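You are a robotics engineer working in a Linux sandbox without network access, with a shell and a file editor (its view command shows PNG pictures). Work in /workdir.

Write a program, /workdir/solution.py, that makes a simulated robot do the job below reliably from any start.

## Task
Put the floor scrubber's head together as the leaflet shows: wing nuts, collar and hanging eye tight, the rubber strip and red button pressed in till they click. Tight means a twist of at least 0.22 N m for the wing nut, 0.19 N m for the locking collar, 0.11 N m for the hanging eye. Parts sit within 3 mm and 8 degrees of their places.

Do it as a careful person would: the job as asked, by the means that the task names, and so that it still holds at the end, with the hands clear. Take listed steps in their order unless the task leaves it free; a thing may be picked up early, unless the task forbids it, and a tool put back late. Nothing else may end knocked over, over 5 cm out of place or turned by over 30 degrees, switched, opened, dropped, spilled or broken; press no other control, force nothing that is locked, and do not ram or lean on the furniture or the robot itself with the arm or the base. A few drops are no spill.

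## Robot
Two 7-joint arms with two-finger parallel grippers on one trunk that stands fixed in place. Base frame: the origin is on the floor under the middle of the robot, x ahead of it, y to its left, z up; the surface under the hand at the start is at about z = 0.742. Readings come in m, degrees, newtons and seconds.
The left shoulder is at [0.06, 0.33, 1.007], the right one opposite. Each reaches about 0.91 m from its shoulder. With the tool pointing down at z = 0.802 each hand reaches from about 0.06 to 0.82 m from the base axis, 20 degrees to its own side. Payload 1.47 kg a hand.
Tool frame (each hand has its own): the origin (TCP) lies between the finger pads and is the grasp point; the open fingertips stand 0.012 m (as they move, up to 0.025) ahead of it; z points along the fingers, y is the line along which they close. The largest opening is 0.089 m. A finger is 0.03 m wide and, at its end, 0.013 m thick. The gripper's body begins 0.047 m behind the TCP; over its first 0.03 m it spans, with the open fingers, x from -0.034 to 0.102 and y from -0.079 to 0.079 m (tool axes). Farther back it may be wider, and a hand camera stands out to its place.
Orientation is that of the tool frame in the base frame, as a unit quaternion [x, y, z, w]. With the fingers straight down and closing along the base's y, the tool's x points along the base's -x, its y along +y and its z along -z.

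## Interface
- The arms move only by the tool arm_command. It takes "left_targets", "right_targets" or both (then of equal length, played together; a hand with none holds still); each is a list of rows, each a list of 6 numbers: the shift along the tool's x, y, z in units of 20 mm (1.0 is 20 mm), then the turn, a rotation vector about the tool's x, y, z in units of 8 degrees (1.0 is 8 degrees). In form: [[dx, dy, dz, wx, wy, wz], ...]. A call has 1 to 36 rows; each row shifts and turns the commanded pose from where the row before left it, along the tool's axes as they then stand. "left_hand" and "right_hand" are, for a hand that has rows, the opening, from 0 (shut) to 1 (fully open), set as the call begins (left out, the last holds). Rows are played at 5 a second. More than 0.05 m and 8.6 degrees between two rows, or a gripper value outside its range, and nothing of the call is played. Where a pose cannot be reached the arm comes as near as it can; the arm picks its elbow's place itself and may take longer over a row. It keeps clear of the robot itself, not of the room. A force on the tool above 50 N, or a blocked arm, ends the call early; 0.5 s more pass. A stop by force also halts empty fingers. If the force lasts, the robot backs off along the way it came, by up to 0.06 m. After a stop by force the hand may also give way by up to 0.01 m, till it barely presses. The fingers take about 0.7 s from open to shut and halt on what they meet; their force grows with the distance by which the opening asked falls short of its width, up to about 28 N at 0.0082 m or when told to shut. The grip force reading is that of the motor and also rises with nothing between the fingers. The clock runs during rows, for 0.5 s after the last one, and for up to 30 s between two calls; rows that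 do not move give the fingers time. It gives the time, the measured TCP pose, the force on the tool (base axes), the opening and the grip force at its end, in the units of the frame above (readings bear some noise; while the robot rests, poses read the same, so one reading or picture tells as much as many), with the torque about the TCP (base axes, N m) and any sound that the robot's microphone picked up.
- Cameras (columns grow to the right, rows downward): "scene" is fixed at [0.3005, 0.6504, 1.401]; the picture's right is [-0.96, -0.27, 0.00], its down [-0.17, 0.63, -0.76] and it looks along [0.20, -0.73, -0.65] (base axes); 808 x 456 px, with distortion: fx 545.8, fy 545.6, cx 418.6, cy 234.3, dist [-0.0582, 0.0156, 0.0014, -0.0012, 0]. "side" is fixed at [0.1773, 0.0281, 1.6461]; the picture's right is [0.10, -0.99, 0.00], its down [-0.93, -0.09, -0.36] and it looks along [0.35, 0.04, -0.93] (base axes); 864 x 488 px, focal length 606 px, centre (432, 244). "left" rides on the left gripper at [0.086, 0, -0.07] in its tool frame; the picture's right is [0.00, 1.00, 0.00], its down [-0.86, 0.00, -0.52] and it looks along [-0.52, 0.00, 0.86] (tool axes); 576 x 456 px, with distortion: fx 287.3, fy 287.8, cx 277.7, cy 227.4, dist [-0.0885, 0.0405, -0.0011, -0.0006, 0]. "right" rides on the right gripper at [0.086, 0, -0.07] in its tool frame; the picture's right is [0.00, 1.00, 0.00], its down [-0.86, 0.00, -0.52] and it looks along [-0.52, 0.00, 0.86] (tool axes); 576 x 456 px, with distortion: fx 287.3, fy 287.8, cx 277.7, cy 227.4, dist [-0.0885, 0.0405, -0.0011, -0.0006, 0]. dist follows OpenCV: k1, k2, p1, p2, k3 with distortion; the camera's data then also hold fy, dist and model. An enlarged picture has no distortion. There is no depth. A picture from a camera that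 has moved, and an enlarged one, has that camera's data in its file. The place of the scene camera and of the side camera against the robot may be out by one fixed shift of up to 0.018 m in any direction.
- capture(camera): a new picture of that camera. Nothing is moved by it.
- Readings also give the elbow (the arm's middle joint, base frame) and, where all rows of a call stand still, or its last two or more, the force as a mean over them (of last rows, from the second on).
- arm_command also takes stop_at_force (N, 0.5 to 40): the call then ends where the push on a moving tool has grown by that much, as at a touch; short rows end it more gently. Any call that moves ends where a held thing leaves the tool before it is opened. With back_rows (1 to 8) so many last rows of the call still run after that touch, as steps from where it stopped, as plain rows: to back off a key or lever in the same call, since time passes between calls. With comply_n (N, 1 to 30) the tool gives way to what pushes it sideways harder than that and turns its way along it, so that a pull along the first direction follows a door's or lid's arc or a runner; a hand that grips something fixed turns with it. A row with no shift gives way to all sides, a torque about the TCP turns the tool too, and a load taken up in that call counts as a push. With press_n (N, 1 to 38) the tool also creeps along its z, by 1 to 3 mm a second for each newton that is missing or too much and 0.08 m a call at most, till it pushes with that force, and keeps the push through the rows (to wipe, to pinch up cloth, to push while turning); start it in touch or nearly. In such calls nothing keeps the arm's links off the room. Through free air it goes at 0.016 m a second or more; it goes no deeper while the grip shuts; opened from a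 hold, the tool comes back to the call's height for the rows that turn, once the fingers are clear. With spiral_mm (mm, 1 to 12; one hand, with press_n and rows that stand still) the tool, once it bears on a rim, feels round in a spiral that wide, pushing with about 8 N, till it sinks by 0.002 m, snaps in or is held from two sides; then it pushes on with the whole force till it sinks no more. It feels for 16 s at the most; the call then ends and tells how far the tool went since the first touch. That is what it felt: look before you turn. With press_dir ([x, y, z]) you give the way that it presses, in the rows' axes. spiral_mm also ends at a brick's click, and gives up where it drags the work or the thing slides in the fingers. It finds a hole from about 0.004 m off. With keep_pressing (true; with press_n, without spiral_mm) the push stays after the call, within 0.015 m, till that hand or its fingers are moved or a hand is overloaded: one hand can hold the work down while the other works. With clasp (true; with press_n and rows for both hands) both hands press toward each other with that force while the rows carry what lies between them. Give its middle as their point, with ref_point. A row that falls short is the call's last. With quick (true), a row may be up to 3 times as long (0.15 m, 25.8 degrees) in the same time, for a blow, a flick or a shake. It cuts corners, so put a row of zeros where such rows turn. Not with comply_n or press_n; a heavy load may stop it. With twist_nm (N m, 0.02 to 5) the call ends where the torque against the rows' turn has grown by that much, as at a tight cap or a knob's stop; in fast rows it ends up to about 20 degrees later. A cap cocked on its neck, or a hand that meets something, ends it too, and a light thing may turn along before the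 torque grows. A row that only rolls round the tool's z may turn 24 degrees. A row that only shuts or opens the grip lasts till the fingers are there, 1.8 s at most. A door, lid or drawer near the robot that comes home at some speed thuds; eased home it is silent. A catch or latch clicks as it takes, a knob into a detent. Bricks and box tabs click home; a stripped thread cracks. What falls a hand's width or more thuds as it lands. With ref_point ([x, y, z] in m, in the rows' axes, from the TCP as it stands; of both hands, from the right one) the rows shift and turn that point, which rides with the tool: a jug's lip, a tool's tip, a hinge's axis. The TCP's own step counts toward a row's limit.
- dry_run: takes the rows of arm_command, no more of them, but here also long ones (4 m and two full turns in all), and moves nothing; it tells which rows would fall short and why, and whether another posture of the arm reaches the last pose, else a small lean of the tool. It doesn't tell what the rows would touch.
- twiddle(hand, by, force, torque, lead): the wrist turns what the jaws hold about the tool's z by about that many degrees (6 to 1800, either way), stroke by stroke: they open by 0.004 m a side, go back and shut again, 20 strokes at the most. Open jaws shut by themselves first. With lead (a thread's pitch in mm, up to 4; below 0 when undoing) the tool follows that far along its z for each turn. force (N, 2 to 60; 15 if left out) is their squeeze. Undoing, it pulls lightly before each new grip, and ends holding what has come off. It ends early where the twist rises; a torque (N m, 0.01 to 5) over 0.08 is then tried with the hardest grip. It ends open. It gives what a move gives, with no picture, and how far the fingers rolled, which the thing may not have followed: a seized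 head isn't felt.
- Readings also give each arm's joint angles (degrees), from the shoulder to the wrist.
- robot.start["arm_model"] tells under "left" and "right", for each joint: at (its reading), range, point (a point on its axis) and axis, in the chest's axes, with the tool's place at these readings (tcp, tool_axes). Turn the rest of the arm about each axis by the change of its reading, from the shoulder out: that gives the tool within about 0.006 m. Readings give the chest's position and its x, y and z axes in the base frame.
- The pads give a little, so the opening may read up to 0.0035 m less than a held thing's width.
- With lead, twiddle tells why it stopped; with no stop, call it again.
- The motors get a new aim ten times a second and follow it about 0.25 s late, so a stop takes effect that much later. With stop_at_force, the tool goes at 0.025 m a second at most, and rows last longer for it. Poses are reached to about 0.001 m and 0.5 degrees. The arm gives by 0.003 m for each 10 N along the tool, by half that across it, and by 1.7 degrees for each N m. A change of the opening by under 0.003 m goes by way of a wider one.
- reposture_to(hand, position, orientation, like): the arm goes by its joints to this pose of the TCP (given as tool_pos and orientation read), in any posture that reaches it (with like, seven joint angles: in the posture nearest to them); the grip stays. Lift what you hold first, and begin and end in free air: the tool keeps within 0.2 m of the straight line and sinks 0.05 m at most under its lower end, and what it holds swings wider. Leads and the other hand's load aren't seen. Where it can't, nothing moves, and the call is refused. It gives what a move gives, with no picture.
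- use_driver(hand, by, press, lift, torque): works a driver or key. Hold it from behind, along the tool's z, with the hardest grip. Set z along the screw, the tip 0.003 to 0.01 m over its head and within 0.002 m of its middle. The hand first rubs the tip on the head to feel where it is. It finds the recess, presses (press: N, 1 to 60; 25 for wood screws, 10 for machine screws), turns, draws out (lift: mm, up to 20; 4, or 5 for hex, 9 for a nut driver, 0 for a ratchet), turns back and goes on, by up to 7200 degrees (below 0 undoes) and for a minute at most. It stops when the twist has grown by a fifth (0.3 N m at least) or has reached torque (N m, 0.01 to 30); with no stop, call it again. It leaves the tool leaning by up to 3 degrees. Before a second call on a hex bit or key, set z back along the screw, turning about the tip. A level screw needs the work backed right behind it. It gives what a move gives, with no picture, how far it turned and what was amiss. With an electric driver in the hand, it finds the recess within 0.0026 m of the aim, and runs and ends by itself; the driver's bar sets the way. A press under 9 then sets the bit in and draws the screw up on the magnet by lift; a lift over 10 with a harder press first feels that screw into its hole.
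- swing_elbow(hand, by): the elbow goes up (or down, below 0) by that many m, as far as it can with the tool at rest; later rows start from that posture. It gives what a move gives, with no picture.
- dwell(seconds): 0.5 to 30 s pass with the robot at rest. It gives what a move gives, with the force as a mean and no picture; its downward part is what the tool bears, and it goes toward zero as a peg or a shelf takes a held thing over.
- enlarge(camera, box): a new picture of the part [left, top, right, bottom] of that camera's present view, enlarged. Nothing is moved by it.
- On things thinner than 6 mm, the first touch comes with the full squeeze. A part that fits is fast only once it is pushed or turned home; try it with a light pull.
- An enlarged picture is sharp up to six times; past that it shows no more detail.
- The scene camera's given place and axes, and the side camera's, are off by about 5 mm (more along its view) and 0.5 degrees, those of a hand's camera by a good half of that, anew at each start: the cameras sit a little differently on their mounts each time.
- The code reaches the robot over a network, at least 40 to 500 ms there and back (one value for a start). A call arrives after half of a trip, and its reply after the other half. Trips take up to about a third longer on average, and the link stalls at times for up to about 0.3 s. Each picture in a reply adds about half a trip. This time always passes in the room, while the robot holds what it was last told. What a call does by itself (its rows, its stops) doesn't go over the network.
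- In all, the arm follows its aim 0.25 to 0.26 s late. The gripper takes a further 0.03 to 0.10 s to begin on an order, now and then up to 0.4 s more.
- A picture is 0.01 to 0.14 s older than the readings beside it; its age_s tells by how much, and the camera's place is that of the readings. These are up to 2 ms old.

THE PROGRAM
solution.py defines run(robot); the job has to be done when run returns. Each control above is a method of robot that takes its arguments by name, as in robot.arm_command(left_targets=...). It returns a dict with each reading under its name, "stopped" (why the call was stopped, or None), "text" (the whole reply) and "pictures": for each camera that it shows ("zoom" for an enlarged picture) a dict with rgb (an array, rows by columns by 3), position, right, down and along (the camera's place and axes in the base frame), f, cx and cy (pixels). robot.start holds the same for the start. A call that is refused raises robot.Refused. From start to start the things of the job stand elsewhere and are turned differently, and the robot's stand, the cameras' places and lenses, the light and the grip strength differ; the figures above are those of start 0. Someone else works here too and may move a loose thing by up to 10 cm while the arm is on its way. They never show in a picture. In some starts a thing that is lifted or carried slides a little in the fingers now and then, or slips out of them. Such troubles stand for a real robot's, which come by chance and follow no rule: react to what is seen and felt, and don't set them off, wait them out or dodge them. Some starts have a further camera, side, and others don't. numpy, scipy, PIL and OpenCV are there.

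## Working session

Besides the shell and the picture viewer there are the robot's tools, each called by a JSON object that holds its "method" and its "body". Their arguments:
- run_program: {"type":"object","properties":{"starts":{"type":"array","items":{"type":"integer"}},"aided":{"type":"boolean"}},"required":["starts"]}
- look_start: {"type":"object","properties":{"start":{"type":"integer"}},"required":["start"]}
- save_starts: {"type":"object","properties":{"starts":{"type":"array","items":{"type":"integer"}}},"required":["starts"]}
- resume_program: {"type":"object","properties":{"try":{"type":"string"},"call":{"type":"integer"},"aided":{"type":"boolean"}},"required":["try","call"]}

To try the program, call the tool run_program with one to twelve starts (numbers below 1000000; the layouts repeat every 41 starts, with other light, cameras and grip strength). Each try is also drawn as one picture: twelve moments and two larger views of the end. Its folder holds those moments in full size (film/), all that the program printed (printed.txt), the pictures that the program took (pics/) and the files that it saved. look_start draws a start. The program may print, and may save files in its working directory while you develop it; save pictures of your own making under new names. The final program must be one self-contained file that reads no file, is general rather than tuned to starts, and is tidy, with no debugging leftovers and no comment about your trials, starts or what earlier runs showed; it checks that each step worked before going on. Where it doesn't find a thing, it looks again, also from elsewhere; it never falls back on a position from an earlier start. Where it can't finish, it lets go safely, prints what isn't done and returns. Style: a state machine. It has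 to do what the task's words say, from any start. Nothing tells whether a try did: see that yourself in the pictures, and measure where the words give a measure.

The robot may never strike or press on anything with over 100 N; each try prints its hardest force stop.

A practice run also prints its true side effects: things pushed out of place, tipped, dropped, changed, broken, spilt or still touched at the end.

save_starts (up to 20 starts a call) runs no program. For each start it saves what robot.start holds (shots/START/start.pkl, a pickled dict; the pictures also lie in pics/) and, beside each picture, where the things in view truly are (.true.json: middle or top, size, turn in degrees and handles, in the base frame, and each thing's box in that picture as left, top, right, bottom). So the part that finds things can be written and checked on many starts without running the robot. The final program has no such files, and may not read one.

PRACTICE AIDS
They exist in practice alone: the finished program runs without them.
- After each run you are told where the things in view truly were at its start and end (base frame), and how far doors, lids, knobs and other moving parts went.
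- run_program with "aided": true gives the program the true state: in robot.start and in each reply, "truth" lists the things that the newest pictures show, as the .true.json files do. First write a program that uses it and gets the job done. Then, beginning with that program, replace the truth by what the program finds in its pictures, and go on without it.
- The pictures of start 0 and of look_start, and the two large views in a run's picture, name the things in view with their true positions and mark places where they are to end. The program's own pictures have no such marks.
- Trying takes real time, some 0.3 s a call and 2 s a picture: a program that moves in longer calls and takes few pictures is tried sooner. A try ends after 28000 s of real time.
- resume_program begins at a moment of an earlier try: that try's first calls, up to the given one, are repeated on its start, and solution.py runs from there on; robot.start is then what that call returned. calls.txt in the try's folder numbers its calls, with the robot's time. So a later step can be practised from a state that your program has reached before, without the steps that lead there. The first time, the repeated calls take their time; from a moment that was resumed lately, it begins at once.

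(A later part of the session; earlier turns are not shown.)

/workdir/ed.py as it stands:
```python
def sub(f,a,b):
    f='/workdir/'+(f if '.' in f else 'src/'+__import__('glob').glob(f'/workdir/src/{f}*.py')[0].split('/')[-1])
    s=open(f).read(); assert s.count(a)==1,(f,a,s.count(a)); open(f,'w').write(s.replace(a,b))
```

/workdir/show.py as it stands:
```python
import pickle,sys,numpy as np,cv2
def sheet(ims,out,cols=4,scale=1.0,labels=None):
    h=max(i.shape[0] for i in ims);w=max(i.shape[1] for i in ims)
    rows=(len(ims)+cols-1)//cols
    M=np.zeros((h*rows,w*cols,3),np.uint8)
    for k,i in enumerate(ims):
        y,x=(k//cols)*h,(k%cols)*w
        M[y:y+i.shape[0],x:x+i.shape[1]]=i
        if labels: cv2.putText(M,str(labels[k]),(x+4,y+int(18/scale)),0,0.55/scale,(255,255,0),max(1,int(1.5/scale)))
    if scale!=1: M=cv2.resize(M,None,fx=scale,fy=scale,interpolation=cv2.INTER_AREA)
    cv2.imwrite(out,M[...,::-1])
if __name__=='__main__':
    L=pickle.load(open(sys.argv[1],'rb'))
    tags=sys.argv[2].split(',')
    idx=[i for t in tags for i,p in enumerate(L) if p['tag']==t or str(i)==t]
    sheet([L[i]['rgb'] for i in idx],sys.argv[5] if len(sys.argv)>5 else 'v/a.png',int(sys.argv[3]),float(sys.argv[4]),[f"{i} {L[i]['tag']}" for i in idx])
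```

```bash
cd /workdir && python - <<'E'
from ed import sub
sub('p70',"""            area = np.array([(u, y + v, 0.75) for u in np.linspace(0.43, 0.79, 7) for v in np.linspace(-0.28, 0.28, 10)])
""","""            area = np.array([(u, y + v, 0.75) for u in np.linspace(0.43, 0.79, 7)
                             for v in np.linspace(-0.28, 0.28, 10)])
""")
E
cat build.py; cat src/p70_job.py
```

```text
"""build.py [dev 'args']: writes solution.py (single file), or the dev wrapper"""
import sys,glob
if len(sys.argv)>1:
    open('/workdir/solution.py','w').write("import sys; sys.path.insert(0,'/workdir')\nfrom devrun import *\ndef run(robot): devrun(robot,%s)\n"%(sys.argv[2] if len(sys.argv)>2 else ''))
else:
    open('/workdir/solution.py','w').write(''.join(open(f).read() for f in sorted(glob.glob('/workdir/src/p*.py'))))


# ---------------------------------------------------------------- the job

MOST_SETBACKS = 10
MOST_HOPS = 18
MOST_DRIFT = 40


class State(Enum):
    """Each state is the method of Job of that name, which gives the state that follows."""
    SURVEY = 'survey'
    CALIBRATE = 'calibrate'
    SORT = 'sort'
    CHOOSE = 'choose'
    LOOK = 'look'
    PLAN = 'plan'
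    MAKE_ROOM = 'make_room'
    NUDGE = 'nudge'
    PICK = 'pick'
    SET_DOWN = 'set_down'
    CARRY = 'carry'
    INSERT = 'insert'
    INSERT_STRIP = 'insert_strip'
    CHECK = 'check'
    SCREW = 'screw'
    PRESS = 'press'
    REGAIN = 'regain'
    RECOVER = 'recover'
    FINISH = 'finish'


class Job:
    def __init__(self, robot):
        readings = dict(robot.start)
        self.arms = [Arm(robot, side, readings) for side in ('left', 'right')]
        self.world = World(self.arms)
        self.part = self.world.parts[0]
        self.setbacks = self.surveys = self.stopovers = 0
        self.calibrated = self.lost = self.room_made = False
        self.scans, self.views, self.doubted, self.barred = {}, [], [], []
        self.way = self.origin = self.holder = self.block_goal = None

    def run(self):
        for arm in self.arms:
            arm.straighten(arm.parking)
        state = State.SURVEY
        while state:
            try:
                state = getattr(self, state.value)()
            except Setback as setback:
                print(f'{self.part.name}, {state.value}: {setback}')
                self.setbacks += 1
                self.lost |= setback.lost
                state = State.REGAIN if isinstance(setback, Flip) else State.RECOVER
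                if self.setbacks >= MOST_SETBACKS:
                    state = State.FINISH

    # ---- moves and looks that the states share

    def other(self, arm):
        return self.arms[arm is self.arms[0]]

    def travel(self, arm, goal, opening=None, without=None):
        """Takes a hand to a frame, after parking the other one unless that steadies the block."""
        if self.other(arm) is not self.holder:
            self.park(self.other(arm))
        self.cross(arm, goal, opening, without)

    def cross(self, arm, goal, opening=None, without=None):
        if arm.drift > MOST_DRIFT and not arm.load:
            arm.move(*clear_way(self.world, arm, arm.drawn_in(arm.aim.shifted(max(HIGH_UP - arm.aim.p[2], 0) * Z))))
            arm.straighten(arm.pose)
        arm.go(*clear_way(self.world, arm, goal, opening, without), opening=None if arm.load else opening, rest=2)

    def park(self, arm):
        if arm.aim.gap(arm.parking)[0] > 0.02:
            self.cross(arm, arm.parking)
            if arm.drift > MOST_DRIFT / 3:
                arm.straighten(arm.parking)

    def visit(self, points, without=None, seen=(), arms=None, **options):
        """Brings a hand camera close to the points; gives that arm."""
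        eyes = [view.camera.p for view in seen]
        arm, tool = viewpoint(self.world, arms or self.arms, points, without, eyes, **options)
        self.travel(arm, tool, LOOKING_OPENING)
        return arm

    def sight_block(self, arm, spot):
        """Finds the block anew from where the hand is; gives the views, that of the spot on the block first."""
        world = self.world
        views = [arm.look(world.block(spot), 0.075)] + [arm.look(world.block((x, 0, 0)), 0.1) for x in (-0.1, 0.1)]
        quality, pose = find_level(BLOCK_KIND, world.block, views, 0.012, 4, world.solids()[1:], spot)
        unmoved = np.all(np.less(pose.gap(world.block), (2.5 * MM, 1)))
        if quality < (0.2 if unmoved else 0.3) - 0.02 * self.setbacks:
            raise Setback('the block is not where it was', lost=True)
        world.block = pose
        return views

    def sight_load(self, arm):
        """Finds how the held part sits in the fingers now."""
        pose = arm.pose @ arm.load.pose
        pinched = Pose(pose(self.way.grasp.point), arm.pose.R)
        others = [solid for solid in self.world.solids() if solid[0] is not self.part.shape]
        quality, pose = find_in_hand(self.part.kind, pose, pinched, arm.look_over(self.part.shape, pose, 0.012), others)
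        if quality < 0.18 - 0.03 * self.setbacks and self.part.shape is not STRIP:
            raise Setback('it cannot be made out between the fingers')
        arm.load = arm.load._replace(pose=arm.pose.inv @ pose)

    def sight_seat(self, arm):
        """Finds the part's seat anew, unless the camera sees the block's top at too flat an angle."""
        world, base = self.world, self.part.base
        if self.sees_from_above(arm, arm.pose, self.part.seat.p):
            views = self.sight_block(arm, self.part.seat(self.part.entry * Z))
            if base:
                others = world.solids(base)[1:]
                plate = fit(PLATE, world.block @ base.seated, views, (0.6, 0.6, 0, 0, 0, 0.6), FINE, others)
                base.seated = world.block.inv @ plate

    def sight_end(self, arm, hold):
        """Finds the block anew from over the end by which it is held, if the camera can."""
        if self.sees_from_above(arm, arm.pose, hold.p):
            self.sight_block(arm, hold.p)

    def sees_from_above(self, arm, tool, spot):
        return angle(tool(arm.mount.p) - self.world.block(spot), Z) < 58

    def holding(self, arm, pose):
        """The tool's frame that puts the held part at a pose over its seat."""
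        return self.world.block @ Pose(self.part.seat.p, self.way.goal.pose.R) @ pose @ arm.load.pose.inv

    def held_pose(self, arm):
        """Where the held part is over its seat."""
        return (self.world.block @ Pose(self.part.seat.p, self.way.goal.pose.R)).inv @ arm.pose @ arm.load.pose

    def in_seat(self, arm):
        held = self.held_pose(arm).p
        return np.linalg.norm(held[:2]) < 5 * MM and held[2] < self.part.entry - 1 * MM

    def let_go(self, arm):
        """Opens the fingers a little, if they hold anything, and lifts them off."""
        arm.load = None
        if arm.squeezing:
            arm.grip(arm.width + 8 * MM)
        if arm is self.holder:
            self.holder = None
        if arm.pose.p[2] < 0.92:
            arm.move(arm.drawn_in(lifted(arm.pose, HOVER)), step=0.012)

    def steady(self, arm, hold, opening):
        """Grips the block by its end."""
        self.travel(arm, lifted(self.world.block @ hold, HOVER), opening)
        self.sight_end(arm, hold)
        tool = self.world.block @ hold
        if arm.feel(tool, 4, 5 * MM) or arm.pose.gap(tool)[0] > 4 * MM:
            arm.unreached.append(tool)
            raise Setback('something is in the way beside the block', lost=True)
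        self.holder = arm
        if abs(arm.grip(0) - 0.0575) > 4 * MM:
            raise Setback('the fingers missed the block', lost=True)

    # ---- finding everything

    def survey(self):
        """Scans the bench with both hand cameras, each time from slightly different places."""
        dx, dy = 0.04 * turn(Z, 120 * self.surveys)[0, :2] * bool(self.surveys)
        middle = self.world.board.p[1] if self.calibrated else 0.06
        self.surveys += 1
        for arm in self.arms:
            y = middle + 0.16 * arm.sign
            area = np.array([(u, y + v, 0.75) for u in np.linspace(0.43, 0.79, 7)
                             for v in np.linspace(-0.28, 0.28, 10)])
            near, far = np.array([0.55 + dx, y + dy, 1.09]), np.array([0.62 - abs(dx), y - dy, 1.08])
            self.scans[arm] = []
            for tool in (arm.frame(near, -140 * arm.sign),
                         arm.frame(far, -heading(far - arm.shoulder), unit(0.1 * X - Z))):
                self.travel(arm, arm.drawn_in(tool), 0.0)
                self.scans[arm].append(arm.scan(area, 2.7))
        views = sum(self.scans.values(), [])
        stances = BLOCK_KIND.stances(BLOCK_LEVEL - 0.0225)
        blocks = search(BLOCK_KIND, stances, views, (0.47, -0.25), (0.78, 0.33), count=3)
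        if not blocks:
            raise Setback('the block was not seen', lost=True)
        if self.calibrated:
            before = self.world.block
            blocks = [before] + [block.spun(180 * (block.R[:, 0] @ before.R[:, 0] < 0)) for block in blocks]
            quality, block = best_fit(BLOCK_KIND, blocks, views, LEVEL)
            if quality < 0.16:
                raise Setback('the block was not seen standing on its bristles', lost=True)
            self.world.block = levelled(block, BLOCK_LEVEL)
        else:
            self.world.block = blocks[0]
            level = BOARD_KIND.around(Pose(BOARD_LEVEL * Z), 4)
            self.world.board = search(BOARD_KIND, level, views, (0.5, -0.15), (0.75, 0.25), [(BLOCK, blocks[0])])[0]
        self.lost = False
        return State.SORT if self.calibrated else State.CALIBRATE

    def calibrate(self):
        """Measures how each camera sits on its hand, by looking at the block from three sides."""
        world = self.world
        for arm in self.arms[::-1]:
            along = arm.sign * np.sign(world.block.R[1, 0]) * X
            pairs = []
            for spin in np.array([-105, 0, 105]) * arm.sign + wrap(20 * self.setbacks, 50):
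                self.visit(world.block([0.03 * along]), arms=[arm], distance=0.1, spins=(spin - 15, spin, spin + 15))
                pairs.append([arm.look(world.block(x * along), 0.11) for x in (0.09, -0.04)])
            quality, block, mount = find_mount(world.block, pairs)
            if quality < 0.27 - 0.02 * self.setbacks:
                raise Setback('the views of the block do not agree', lost=True)
            world.block, arm.mount = block, mount
            for view in self.scans[arm]:
                view.mount = mount
        block = [(BLOCK, world.block)]
        world.board = find_level(BOARD_KIND, world.board, sum(self.scans.values(), []), 0.015, 2, block)[1]
        top = world.board(list(itertools.product(np.linspace(-0.1, 0.1, 20), np.linspace(-0.22, 0.22, 44), [0])))
        for arm, scans in self.scans.items():
            tones = np.concatenate([view.tones_at(top)[view.sees(top, block)] for view in scans])
            arm.wood = arm.wood + np.median(tones, axis=0)[1:]
            for view in scans:
                view.adjust(arm.mount, arm.wood)
        self.calibrated = True
        return State.SORT

    def sort(self):
        dropped = self.part.kind if self.origin else None
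        sort_out(self.world, sum(self.scans.values(), []), self.doubted, dropped)
        return State.CHOOSE

    def choose(self):
        """Goes on with the first part of the leaflet that is not done."""
        part = next((part for part in self.world.parts if not part.done), None)
        if part is None:
            return State.FINISH
        if part is not self.part:
            self.part, self.setbacks, self.stopovers = part, 0, 0
            self.room_made, self.origin, self.barred = False, None, []
        return State.CHECK if part.seated else State.LOOK

    # ---- taking a part to its seat

    def look(self):
        """Measures the loose part closely, from two sides."""
        part = self.part
        if not part.lying:
            raise Setback('it was not seen', lost=True)
        self.views = []
        for _ in range(2):
            arm = self.visit(part.lying(part.shape.skin), part, self.views)
            self.views += arm.look_over(part.shape, part.lying, 0.03)
        quality, pose = find_part(part.kind, part.lying, self.views, self.world.solids(part))
        if quality < {STRIP: 0.18, PLATE: 0.28}.get(part.shape, 0.35) - 0.008 * self.setbacks:
            suspected = doubts(self.doubted, part.kind, pose) and colouring(part.kind, pose, self.views) > 0.2
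            if suspected and self.may_move():
                part.lying = pose
                return State.NUDGE
            raise self.doubt('it is not where it was seen')
        part.lying = pose
        return State.PLAN

    def doubt(self, reason):
        """The setback for a part that is not where it was thought to lie; that place counts for less from now on."""
        self.doubted.append((self.part.kind, self.part.lying(self.part.shape.centre)))
        return Setback(reason, lost=True)

    def may_move(self):
        """Counts one more move of the part to a better place, and tells whether that is still within bounds."""
        self.stopovers += 1
        return self.stopovers <= 3 + self.setbacks

    def followable(self, ways, frame):
        """The first of the ways that the arm can really follow; after setbacks the very first are passed over."""
        passed = None
        for count, way in enumerate(itertools.islice(ways, 20)):
            start = picking_frame(way.arm, self.part.lying, way.grasp, way.start)
            ends = [frame @ pose @ way.grasp.tool for pose in way.goal.passes]
            self.park(self.other(way.arm))
            if way.arm.can_follow(lifted(start, HOVER), start, lifted(ends[0], HOVER), *ends):
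                passed = way
                if count >= self.setbacks - 1:
                    break
        return passed

    def plan(self):
        """Chooses hand and grasp: straight to the seat if that can be, else by way of a stopover."""
        world, part = self.world, self.part
        direct = self.stopovers >= 3 or not part.sunken
        self.way = self.followable(carries_to_seat(world, part), world.block) if direct else None
        cost = self.way.cost if self.way else np.inf
        if direct and cost > 12 and not self.room_made and world.block.gap(part.lying)[0] < 0.18:
            self.block_goal, eased = elbow_room(world, part)
            if eased < cost - 4:
                return State.MAKE_ROOM
        if not self.way:
            if not self.may_move():
                raise Setback('it cannot be brought into a better position', lost=True)
            self.way = self.followable(detours(world, part), Pose())
        return State.PICK if self.way else State.NUDGE

    def nudge(self):
        """Slides the part a little way with shut fingers, since it cannot be taken or made out as it lies."""
        ways = nudges(self.world, self.part)
        if not ways:
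            raise Setback('no hand can get at it as it lies', lost=True)
        _, arm, start, shift = min(ways, key=lambda way: sum(angle(way[-1], barred) < 50 for barred in self.barred))
        self.travel(arm, lifted(start, HOVER), 0.0)
        if arm.feel(start, 3, 4 * MM) or arm.feel(start.shifted(shift), 6, 3 * MM):
            self.barred.append(shift)
        pushed = max((arm.pose.p - start.p) @ unit(shift) - NUDGE_GAP, 0)
        self.part.lying = self.part.lying.shifted(pushed * unit(shift))
        back = arm.pose.shifted(3 * MM * (Z - unit(shift)))
        arm.move(back, lifted(back, HOVER), step=0.008)
        return State.LOOK

    def make_room(self):
        """Slides the block a little away from the part."""
        self.room_made = True
        shift = self.block_goal.p - self.world.block.p
        options = [(*way, arm) for arm in self.arms for way in holds(self.world, arm)[:1]]
        if options:
            _, hold, opening, arm = min(options, key=lambda option: option[0])
            self.steady(arm, hold, opening)
            arm.feel(arm.pose.shifted(shift), 10, 3 * MM)
            self.world.block = levelled(arm.pose @ hold.inv, BLOCK_LEVEL)
            self.let_go(arm)
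            self.sight_end(arm, hold)
        return State.LOOK

    def pick(self):
        """Takes a last look from just above the part, comes down on it feeling its way, grips and lifts."""
        part, (_, arm, grasp, start, goal) = self.part, self.way
        self.travel(arm, lifted(picking_frame(arm, part.lying, grasp, start), HOVER), grasp.opening)
        views, others = arm.look_over(part.shape, part.lying, 0.02), self.world.solids(part)
        part.lying = fit(part.shape, part.lying, views + self.views, (0.7, 0.7, 0.5, 0, 0, 2), FINE, others)
        shown = np.any([view.sees(part.lying(part.shape.skin), others) for view in views], axis=0).mean()
        if shown > 0.4 and part.shape is not STRIP and merit(part.kind, part.lying, views, others) < 0.13:
            raise self.doubt('it has been moved')
        tool = picking_frame(arm, part.lying, grasp, start)
        spare = tool(hand_dots(round(grasp.width, 3)))[:, 2].min() - part.lying(part.shape.corners)[:, 2].min()
        flat = angle(part.lying.axis, Z) > 45 and spare < 2 * MM
        if not arm.feel(lifted(tool, 5 * MM), 3, 4 * MM):
            arm.feel(lifted(tool, -spare - 1 * MM) if flat else tool, 2.5)
        if arm.pose.gap(tool)[0] > 3.5 * MM:
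            arm.unreached.append(tool)
            raise Setback('the fingers met something on the way down', lost=True)
        if abs(arm.grip(0) - grasp.width) > min(3.5 * MM, 0.6 * grasp.width):
            raise self.doubt('the fingers did not close on it as expected')
        held = arm.pose.inv @ part.lying.spun(start[0])
        point = held(grasp.point)
        held = held.turned(swing(held.R @ grasp.tool.R[:, 1], Y), point).shifted(-point[1] * Y)
        arm.load, self.origin, part.lying = Load(part.shape, held, arm.width), arm.pose @ held, None
        arm.clicked = False
        arm.go(lifted(tool, HOVER), step=0.007, rest=2)
        self.sight_load(arm)
        return State.SET_DOWN if goal.side is None else State.CARRY

    def put_down(self, arm, pose):
        """Sets the held part down at a pose on the bench."""
        tool = pose @ arm.load.pose.inv
        self.travel(arm, lifted(tool, HOVER))
        if not arm.feel(lifted(tool, 5 * MM), 3, 4 * MM):
            arm.feel(lifted(tool, -6 * MM), 2)
        self.part.lying = arm.pose @ arm.load.pose
        self.let_go(arm)

    def set_down(self):
        self.put_down(self.way.arm, self.way.goal.pose)
        return State.LOOK

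    def carry(self):
        """Brings the part over its seat, and measures both there."""
        world, part, arm = self.world, self.part, self.way.arm
        self.way = self.way._replace(goal=best_goal(world, part, self.way))
        over = Pose((part.entry + 0.016) * Z)
        if not self.sees_from_above(arm, self.holding(arm, over), part.seat.p):
            self.visit(world.seat(part)([part.entry * Z]), arms=[arm], distance=0.09)
            self.sight_seat(arm)
            self.sight_load(arm)
        self.travel(arm, self.holding(arm, over))
        self.sight_seat(arm)
        self.sight_load(arm)
        if best_goal(world, part, self.way) is not self.way.goal and self.may_move():
            return State.CARRY
        if arm.strain(self.holding(arm, Pose()), 0.015, slack=0.006) == np.inf:
            raise Setback('it has turned too far in the fingers')
        return State.INSERT_STRIP if part.shape is STRIP else State.INSERT

    def release_in_seat(self, arm):
        part, height = self.part, self.held_pose(arm).p[2]
        part.seated = Pose(part.seat.p + min(height, part.rest) * Z, self.way.goal.pose.R)
        part.clicked = part.fast = part.engaged = arm.clicked and bool(part.pressed_at)
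        self.let_go(arm)
        return State.CHECK

    def insert(self):
        """Lowers the part into its seat; where it meets the rim, lifts it, measures again and tries close by."""
        part, arm = self.part, self.way.arm
        for hop in range(MOST_HOPS):
            aside = 0.4 * MM * np.sqrt(max(hop - 1, 0)) * turn(Z, 137.5 * hop)[0]
            arm.go(self.holding(arm, Pose(aside + (part.entry + 2.5 * MM) * Z)), step=0.008)
            bottom = self.holding(arm, Pose(aside + (part.rest - 0.7 * MM) * Z))
            enough = min(part.enough + hop * 0.5 * MM, part.enough + 2 * MM, part.entry - 3 * MM)
            arm.feel(bottom, 2)
            if enough < self.held_pose(arm).p[2] < part.entry - 1 * MM:
                arm.feel(bottom, 5)
            if self.held_pose(arm).p[2] < enough:
                return self.release_in_seat(arm)
            arm.go(self.holding(arm, Pose((part.entry + 5 * MM) * Z)), step=0.005, rest=2)
            if hop % 3 == 0:
                self.sight_seat(arm)
            self.sight_load(arm)
        arm.go(self.holding(arm, Pose((part.entry + 0.016) * Z)))
        raise Setback('it does not go in')

    def insert_strip(self):
        """Sets one corner into the slot, squares the strip up, and lowers the rest while pushing it against the end."""
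        part, arm, side = self.part, self.way.arm, self.way.goal.side

        def at(along, aside, height, pitch=STRIP_PITCH, roll=STRIP_ROLL):
            return self.holding(arm, strip_by_corner(side, along, aside, height, pitch, roll))

        for _ in range(4):
            arm.go(at(4, -1.4, 12), step=0.006)
            if arm.feel(at(4, -1.4, -8), 2):
                error = self.held_pose(arm)((-0.1, side * 2.9 * MM, 0))[2] - STRIP_TOUCH * MM
                arm.load = arm.load._replace(pose=arm.pose.inv @ (arm.pose @ arm.load.pose).shifted(-error * Z))
            arm.move(at(4, 1.4, STRIP_TOUCH - 0.7), at(4, 0.6, -3.5, roll=0), step=1 * MM, twist=2.5)
            arm.move(at(-1.5, 0.3, -3.5, roll=0), step=2 * MM)
            arm.move(at(-3, 0.2, -3.5, 1.5, 0), at(-4.5, 0.2, -3.5, 0, 0), twist=0.6)
            arm.feel(at(-5, 0.2, -16, 0, 0), 7)
            if arm.clicked or self.held_pose(arm).p[2] < part.enough:
                return self.release_in_seat(arm)
            arm.go(lifted(arm.pose, 0.022), step=0.005, rest=2)
            self.sight_seat(arm)
            self.sight_load(arm)
        raise Setback('it does not go in')

    # ---- making it fast

    def check(self):
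        """Looks from two sides at how the part sits, and tells from that what is left to do."""
        world, part, views = self.world, self.part, []
        for _ in range(2):
            arm = self.visit((world.block @ part.seated)(part.shape.skin[part.shape.skin[:, 2] > 0.012]), part, views)
            views += self.sight_block(arm, part.seated(part.shape.centre))[:3 if part.shape.radius > 0.05 else 1]
        quality, seated = find_seated(world, part, views)
        height = seated.p[2]
        if quality < 0.2 or np.linalg.norm((seated.p - part.seat.p)[:2]) > 2.5 * MM or angle(seated.axis, Z) > 7 \
                or height > part.enough + 1 * MM:
            if not part.engaged:
                part.lying, part.seated = world.block @ seated, None
            raise Setback('it does not sit in its seat', lost=part.engaged)
        part.seated = Pose(seated.p, turn(Z, heading(seated.R[:, 0])))
        if not part.fast and (part.thread or part.pressed_at):
            return State.SCREW if part.thread else State.PRESS
        if height > part.home + (3.5 if part.clicked else 1.8) * MM:
            part.fast = False
            if not part.engaged:
                part.lying, part.seated = world.block @ seated, None
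            raise Setback('it is not fully home')
        part.seated.p[2], part.done = part.home, True
        return State.CHOOSE

    def screw(self):
        """Turns the part down by half turns, while the other hand steadies the block, until the twist is there."""
        world, part, thread = self.world, self.part, self.part.thread
        ways = screwings(world, part)
        if not ways:
            raise Setback('the hands have no room to turn it', lost=True)
        _, worker, holder, hold, opening, axis, last = ways[min(self.setbacks // 2, len(ways) - 1)]
        self.steady(holder, hold, opening)
        height = part.seated.p[2]

        def at(spin):
            return turning_frame(worker, part, world.seat(part)(height * Z), spin, axis)

        wings = heading((world.block @ part.seated).R[:, 0]) - heading(at(0).R[:, 0])
        spin = last + 180 - (0 if part.kind.round else (last - wings) % 180)
        self.travel(worker, lifted(at(spin), HOVER), thread.opening * MM)
        self.sight_block(worker, part.seated.p)
        if worker.feel(at(spin), 4, 4 * MM):
            raise Setback('the fingers met something on the way down')
        part.engaged, turns, twists = True, 0.0, []
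        while not part.fast:
            if turns > (part.rest - part.home) / (thread.pitch * MM) + 3:
                raise Setback('it does not get tight')
            if abs(worker.grip(0) - thread.width * MM) > 0.5 * thread.width * MM:
                raise Setback('the fingers did not close on it as expected')
            part.fast = self.stroke(worker, last, height - part.home < 0.7 * thread.pitch * MM, twists)
            now = worker.spin(worker.pose)
            turns += (spin - now) / 360
            height, spin = max(height - thread.pitch * MM * (spin - now) / 360, part.home), now
            part.seated = Pose(part.seat.p + height * Z, turn(Z, heading(world.block.R.T @ worker.pose.R[:, 0])))
            if not part.fast and spin < last + 4:
                worker.turn_back(lifted(at(spin), BACKSTROKE_LIFT), at(spin + 180), thread.opening * MM)
                spin += 180
        self.let_go(worker)
        self.cross(worker, worker.drawn_in(lifted(worker.pose, 0.03)))
        self.let_go(holder)
        return State.CHECK

    def stroke(self, arm, last, near_home, twists):
        """Turns the gripped part as far as the spin `last`, in small steps once it is snug; tells whether it is tight.

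        `twists` are those measured since it became snug.
        """
        thread, rate = self.part.thread, 8 if near_home else 20
        if not twists and not arm.roll(arm.spin(arm.pose) - last, thread.pitch * MM, rate, twist_nm=0.12):
            if arm.twist(1) < 0.12:
                return False
        while True:
            twists.append(arm.twist(3))
            if twists[-1] > thread.twist or (len(twists) >= 8 and np.mean(twists[-8:]) > 0.87 * thread.twist):
                return True
            if len(twists) >= 6 and max(twists[-6:]) < 0.07:
                twists.clear()
                return False
            if arm.spin(arm.pose) < last + 4:
                return False
            arm.roll(2.5 if max(twists[-4:]) > 0.6 * thread.twist else 5, 0, 5)

    def press(self):
        """Presses on the part with shut fingers until it clicks; after two rounds in vain it may be taken out again."""
        world, part = self.world, self.part
        for force, point in itertools.product((10, 25), part.pressed_at):
            ways = pressings(world, part, point)
            if not ways:
                raise Setback('no hand has room to press it', lost=True)
            _, arm, tool = ways[0]
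            self.travel(arm, lifted(tool, 0.02), 0.0)
            arm.clicked = False
            arm.go(lifted(tool, 4 * MM), step=0.008)
            arm.feel(lifted(tool, part.home - part.seated.p[2] - 0.4 * MM * force - 2 * MM), force)
            arm.go(lifted(tool, 0.02), step=0.012)
            if arm.clicked:
                part.clicked = True
                break
        part.fast, part.engaged = True, part.clicked or not part.engaged
        return State.CHECK

    # ---- when things go wrong, and the end

    def empty_hands(self):
        for arm in sorted(self.arms, key=lambda arm: arm is self.holder):
            if arm.load:
                arm.move(arm.drawn_in(lifted(arm.pose, 0.02)), step=0.007)
                self.put_down(arm, put_back(self.world, self.part, self.way, self.origin))
            self.let_go(arm)

    def regain(self):
        """Lets a part that has flipped stay in its seat, where its thread may have caught; else measures it anew."""
        arm, bound_for_seat = self.way.arm, self.way.goal.side is not None
        if bound_for_seat and self.in_seat(arm):
            return self.release_in_seat(arm)
        arm.go(arm.drawn_in(lifted(arm.pose, 0.015)), step=0.007, rest=2)
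        self.sight_load(arm)
        return State.CARRY if bound_for_seat else State.RECOVER

    def recover(self):
        """Puts back what is held and frees the hands; then looks for whatever has been lost sight of."""
        self.empty_hands()
        return State.SURVEY if self.lost or not self.calibrated else State.CHOOSE

    def finish(self):
        """Leaves the hands empty and clear, and tells what is not done."""
        try:
            self.empty_hands()
        except Setback:
            for arm in self.arms:
                if arm.load:
                    arm.move(arm.pose.shifted((BOARD_LEVEL - arm.pose.p[2]) * Z), step=2 * MM, stop_at_force=2)
                self.let_go(arm)
        for arm in self.arms:
            try:
                self.park(arm)
            except Setback:
                arm.move(arm.drawn_in(lifted(arm.pose, 0.1)))
        missing = [part.name for part in self.world.parts if not part.done]
        print('Not done: ' + ', '.join(missing) if missing else 'The scrubber head is put together.')


def run(robot):
    Job(robot).run()
```

```bash
cd /workdir && cat dev.py devrun.py q.py
```

```text
"""dev helper: execs all src parts into this namespace"""
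import glob,pickle,sys,os,time
for _f in sorted(glob.glob('/workdir/src/p*.py')): exec(compile(open(_f).read(),_f,'exec'))
from show import sheet
np.set_printoptions(precision=2,suppress=True,linewidth=170)
def draw(view,items,others=()):
    im=view.rgb.copy()
    for k,(shape,pose) in enumerate(items):
        px=view.contour(shape,pose,others)[1]
        for a in px: cv2.circle(im,tuple(int(x) for x in np.round(a*16)),16,[(0,255,255),(255,0,255),(0,255,0),(255,255,0)][k%4],-1,cv2.LINE_AA,4)
    return im
_c,_s=np.cos(np.radians(31.17)),np.sin(np.radians(31.17))
NOM=Pose([0.086,0,-0.07],np.array([[0,1,0],[-_c,0,-_s],[-_s,0,_c]]).T)
def mountx(x): return NOM@Pose(np.array(x[3:])*MM,Rotation.from_rotvec(np.array(x[:3])*MM).as_matrix())
def pstr(p): return f"{p.p*1000} yaw {heading(p.R[:,0]):.1f} tilt {angle(p.axis,Z):.1f}"
def unpack(l):
    raw=l['raw'] if l['raw'].ndim==3 else cv2.imdecode(l['raw'],1)
    v=View(dict(rgb=raw,f=l['f'],cx=l['centre'][0]+.5,cy=l['centre'][1]+.5),Pose(*l['tool']),Pose(*l['mount']),l.get('wood',np.array([.14,.19])))
    if 'width' in l: v.blind=[(FINGER,v.tool@f) for f in fingers(l['width'])]
    v.side=l.get('side'); v.tag=l['tag']
    return v
def survey(s):
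    L,T=pickle.load(open(sorted(glob.glob(f'/workdir/runs/*_start{s}/survey.pkl'))[-1],'rb'))
    return [unpack(l) for l in L],T
def ortho(v,z=.744,x0=.38,x1=.86,y0=-.42,y1=.56,px=0.001):
    ys,xs=np.meshgrid(np.arange(y1,y0,-px),np.arange(x1,x0,-px))
    P=np.stack([xs,ys,np.full_like(xs,z)],-1); return cv2.remap(v.rgb,v.project(P).astype(np.float32),None,cv2.INTER_LINEAR)
def rel(a,b):
    d=a.inv@b; return f"d{d.p*1000} r{Rotation.from_matrix(d.R).as_rotvec(degrees=True)}"
"""development wrapper: logs states, fits and forces"""
import sys,os,time,traceback
import dev
from dev import *
LOG=[]; NS=vars(dev)
def pack(v): return dict(raw=cv2.imencode('.jpg',v.rgb,[1,93])[1],f=v.f,centre=v.centre,tool=(v.tool.p,v.tool.R),mount=(v.mount.p,v.mount.R),wood=v.wood[1:],blind=[(p.p,p.R) for _,p in v.blind])
SH={id(NS[n]):n for n in('BLOCK','PLATE','NUT','COLLET','COLLAR','EYE','BUTTON','STRIP','BOARD','GAUGE')}
CUR={}
def note(tag,shape,pose,views,others,guess=None,**k):
    LOG.append(dict(tag=tag,t=CUR['job'].arms[0].readings['t'],shape=SH[id(shape)],pose=(pose.p,pose.R),guess=guess and (guess.p,guess.R),views=[pack(v) for v in views if v.size[0]<700],others=[(SH[id(s)],p.p,p.R) for s,p in others],**k))
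    return len(LOG)-1
def rel(a,b):
    d=a.inv@b; return f"d{d.p*1000} r{Rotation.from_matrix(d.R).as_rotvec(degrees=True)}"
def terr(name,pose,shape):
    T=[t for t in CUR['job'].arms[0].readings.get('truth',[]) if t['name']==name.replace('red','colour')]
    if not T: return ''
    t=min(T,key=lambda t:np.linalg.norm(pose(shape.centre)-t['centre'])); return f"err{(pose(shape.centre)-t['centre'])*1000} tt{t['tilt']}"
def hook(name,after):
    f=NS[name]
    if hasattr(f,'hooked'): return
    def g(*a,**k):
        r=f(*a,**k); after(r,*a,**k); return r
    g.hooked=1; NS[name]=g
OUT=[sys.stdout]
def print(*a,flush=False,file=None):
    import builtins; builtins.print(*a,file=OUT[0],flush=True)
    if a and not a[0].startswith((' ','[')): builtins.print(*a)
NS['print']=print
def P(*a): print('     ',*a,flush=True)
hook('find_part',lambda r,kind,guess,views,others:P('part #%d'%note('part',kind.shape,r[1],views,others,guess),'q%.2f'%r[0],pstr(r[1]),terr(kind.name,r[1],kind.shape)))
hook('find_level',lambda r,kind,guess,views,reach,deg,others=(),spot=0:P(SH[id(kind.shape)],'#%d'%note('level',kind.shape,r[1],views,others,guess),'q%.2f'%r[0],'moved',(guess.inv@r[1]).p[:2]*1000,'%.2f'%heading((guess.inv@r[1]).R[:,0])))
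hook('best_fit',lambda r,kind,starts,views,*a:len(views)==4 and views[0].size[0]>700 and kind is BLOCK_KIND and P('survey block q%.2f'%r[0],pstr(r[1])))
hook('find_in_hand',lambda r,kind,pose,pinched,views,others:P('hand #%d'%note('hand',kind.shape,r[1],views,others,pose,pinched=(pinched.p,pinched.R)),'q%.2f'%r[0],rel(pinched,r[1]@pose.inv@pinched),terr(kind.name,r[1],kind.shape)))
hook('find_seated',lambda r,world,part,views:P('seated #%d'%note('seated',part.shape,world.block@r[1],views,world.solids(part)),'q%.2f'%r[0],pstr(part.seat.inv@r[1]),terr(part.name,world.block@r[1],part.shape)))
hook('calibrate',lambda r,shape,start,guesses,views:P('mount',rel(NOM,r[1]),[round(agreement(shape,r[0],[v]),2) for v in views],note('cal',shape,r[0],views,[])))
hook('sort_out',lambda r,world,*a:[P(p.name,pstr(p.lying),terr(p.name,p.lying,p.shape)) if p.lying else P(p.name,'NOT FOUND') for p in world.parts if not p.seated])
_feel,_twist,_grip,_call,_follow=Arm.feel,Arm.twist,Arm.grip,Arm.call,Arm.can_follow
def feel(s,goal,force,step=MM):
    r=_feel(s,goal,force,step); j=CUR['job']
    P('feel',force,'TOUCH' if r else 'free','off',(s.pose.p-goal.p)*1000,'F',s.read('ft_force'),('held '+pstr(j.held_pose(s))) if s.load and j.way.goal.side is not None else ''); return r
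def twist(s,n):
    r=_twist(s,n)
    if n>1: P('twist %.3f spin %.0f w %.1f'%(r,s.spin(s.pose),s.width*1000),'F',s.read('ft_force'))
    return r
def call(s,control,**k):
    j0=s.read('joint angles'); t0=time.time(); r=_call(s,control,**k); CUR['calls']+=1; CUR['sim']=CUR.get('sim',0)+time.time()-t0
    if control in('reposture_to','swing_elbow'): P(control,s.side,j0[:3],s.read('joint angles')[:3])
    x=[l for l in r['text'].split('\n') if 'heard' in l or 'reach' in l]
    if x or (r.get('stopped') and 'as much as' not in r['stopped']): P('!!',s.side,control,(r.get('stopped') or '')[:150],[l[:200] for l in x])
    return r
def follow(s,*g):
    r=_follow(s,*g); CUR['calls']+=1
    if not r:
        fr=s.route(*g); rows=[row for a,b in zip((s.aim,*fr),fr) for row in rows_between(a,b,1.0,90)]
        P('dry run failed',s.side,len(rows),s.robot.dry_run(**{f'{s.side}_targets':rows})['text'][:400].replace('\n',' '))
    return r
def grip(s,o):
    r=_grip(s,o)
    if o==0 and CUR['state']!='screw': P('grip w %.1f'%(r*1000),'ff',s.read('finger_force'))
    elif o==0: CUR['ws'].append(round(r*1000,1))
    return r
Arm.feel,Arm.twist,Arm.call,Arm.can_follow,Arm.grip=feel,twist,call,follow,grip
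def wrap_state(name):
    f=getattr(Job,name)
    def g(self):
        CUR['state']=name; CUR['ws']=[]
        print(f"[{self.arms[0].readings['t']:.0f}s real {time.time()-CUR['t0']:.0f} sim {CUR.get('sim',0):.0f} c{CUR['calls']}] {name.upper()} {self.part.name}",flush=True)
        if name=='pick':
            w=self.way; g_=w.grasp; T=picking_frame(w.arm,self.part.lying,g_,w.start)
            P(w.arm.side,'cost %.1f'%w.cost,'w%.1f'%(g_.width*1000),'point in tool',g_.tool.inv(g_.point)*1000,'lean %.0f'%(angle(g_.tool.axis,-Z)*np.sign(g_.tool.R[2,0])),'picklean %.0f spin %.0f'%(angle(T.axis,-Z),w.arm.spin(T)),w.start,'side',w.goal.side)
        try: return f(self)
        except Setback:
            for a in self.arms: P(a.side,'j',a.read('joint angles'),'p',a.pose.p*1000,'aimgap %.1f'%(a.pose.gap(a.aim)[0]*1000),'F',a.read('ft_force'))
            raise
        finally:
            if CUR['ws']: P('widths',CUR['ws'])
    setattr(Job,name,g)
for s in State: wrap_state(s.value)
def devrun(robot,only=None,setup=None):
    OUT[0]=open('dev.txt','w'); LOG.clear(); j=Job(robot); CUR.update(job=j,t0=time.time(),calls=0)
    P({k:v for k,v in os.environ.items() if 'THREAD' in k},cv2.getNumThreads())
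    if only is not None:
        for i,p in enumerate(j.world.parts): p.done=i not in only
    if setup: setup(j)
    try: j.run()
    except Exception: print(traceback.format_exc())
    import resource; P('peak MB',resource.getrusage(0).ru_maxrss//1024,'cpu %.0f'%time.process_time())
    pickle.dump(LOG,open('log.pkl','wb'))
"""q.py RUN [starts]: digest of a dev run"""
import sys,glob,re
import numpy as np
for d in sorted(glob.glob(f'/workdir/runs/{sys.argv[1]}_start*'),key=lambda d:int(d.split('start')[1])):
    if sys.argv[2:] and d.split('start')[1] not in sys.argv[2:]: continue
    L=open((glob.glob(d+'/dev.txt')+[d+'/printed.txt'])[0]).read().split('\n'); print('==',d.split('/')[-1]); st=''; hops=0; tw=[]; shown=False; dry=0
    def out(l):
        global shown
        if not shown: print(st); shown=True
        print('   ',re.sub(r' +',' ',l.strip())[:170])
    for l in L:
        if l.startswith('['):
            if hops>2: out(f'{hops} touches')
            if tw: out(f'twists {len(tw)}: {tw[-4:]}')
            if dry: out(f'{dry} dry runs failed')
            st=re.sub(r'\[\d+s real (\d+) sim (\d+) ',r'[\1s ',l); hops=dry=0; tw=[]; shown=False
            if re.search('RECOVER|MAKE_ROOM|SET_DOWN|FINISH',l): print(st if 'FINISH' not in l else l); shown=True
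            continue
        if not l.startswith(' '):
            if l.strip(): out('>>> '+l)
            continue
        q=re.search(r' q(\d\.\d+)',l); e=re.search(r'err\[(.*?)\]',l)
        if 'INSERT' in st and 'feel 2 TOUCH' in l: hops+=1
        if 'twist ' in l and 'spin' in l: tw.append(float(l.split()[1]))
        elif 'dry run' in l: dry+=1
        elif '!!' in l and 'torque grew' not in l: out(l if 'snap' not in l else 'snap')
        elif 'NOT FOUND' in l or ' j [' in l or 'swing_elbow' in l: out(l)
        elif 'cost' in l and float(re.search(r'cost (\S+)',l)[1])>8: out(l)
        elif q and float(q[1])<(.33 if 'CALIB' not in st else .15): out(l)
        elif e and np.abs(np.array(e[1].split(),float)).max()>(1.6 if 'SORT' not in st else 4): out(l)
        elif 'hand #' in l and (np.abs(np.array(re.search(r'd\[(.*?)\]',l)[1].split(),float)).max()>.8 or np.abs(np.array(re.search(r' r\[(.*?)\]',l)[1].split(),float)).max()>2.5): out(l)
        elif 'BLOCK' in l and 'CALIB' not in st and np.abs(np.array(re.search(r'\[(.*?)\]',l)[1].split(),float)).max()>3: out(l)
```

```bash
cd /workdir && python build.py && python -c "import solution" && rm -rf src_v042 && cp -r src src_v042 && cp solution.py sol_042.py && python build.py dev && cat solution.py && df -h /workdir | tail -1 && free -m | head -2
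```

```text
import sys; sys.path.insert(0,'/workdir')
from devrun import *
def run(robot): devrun(robot,)
/dev/vda        252G  6.3G   75G   8% /
               total        used        free      shared  buff/cache   available
Mem:            3987         398        3340          13         491        3589
```

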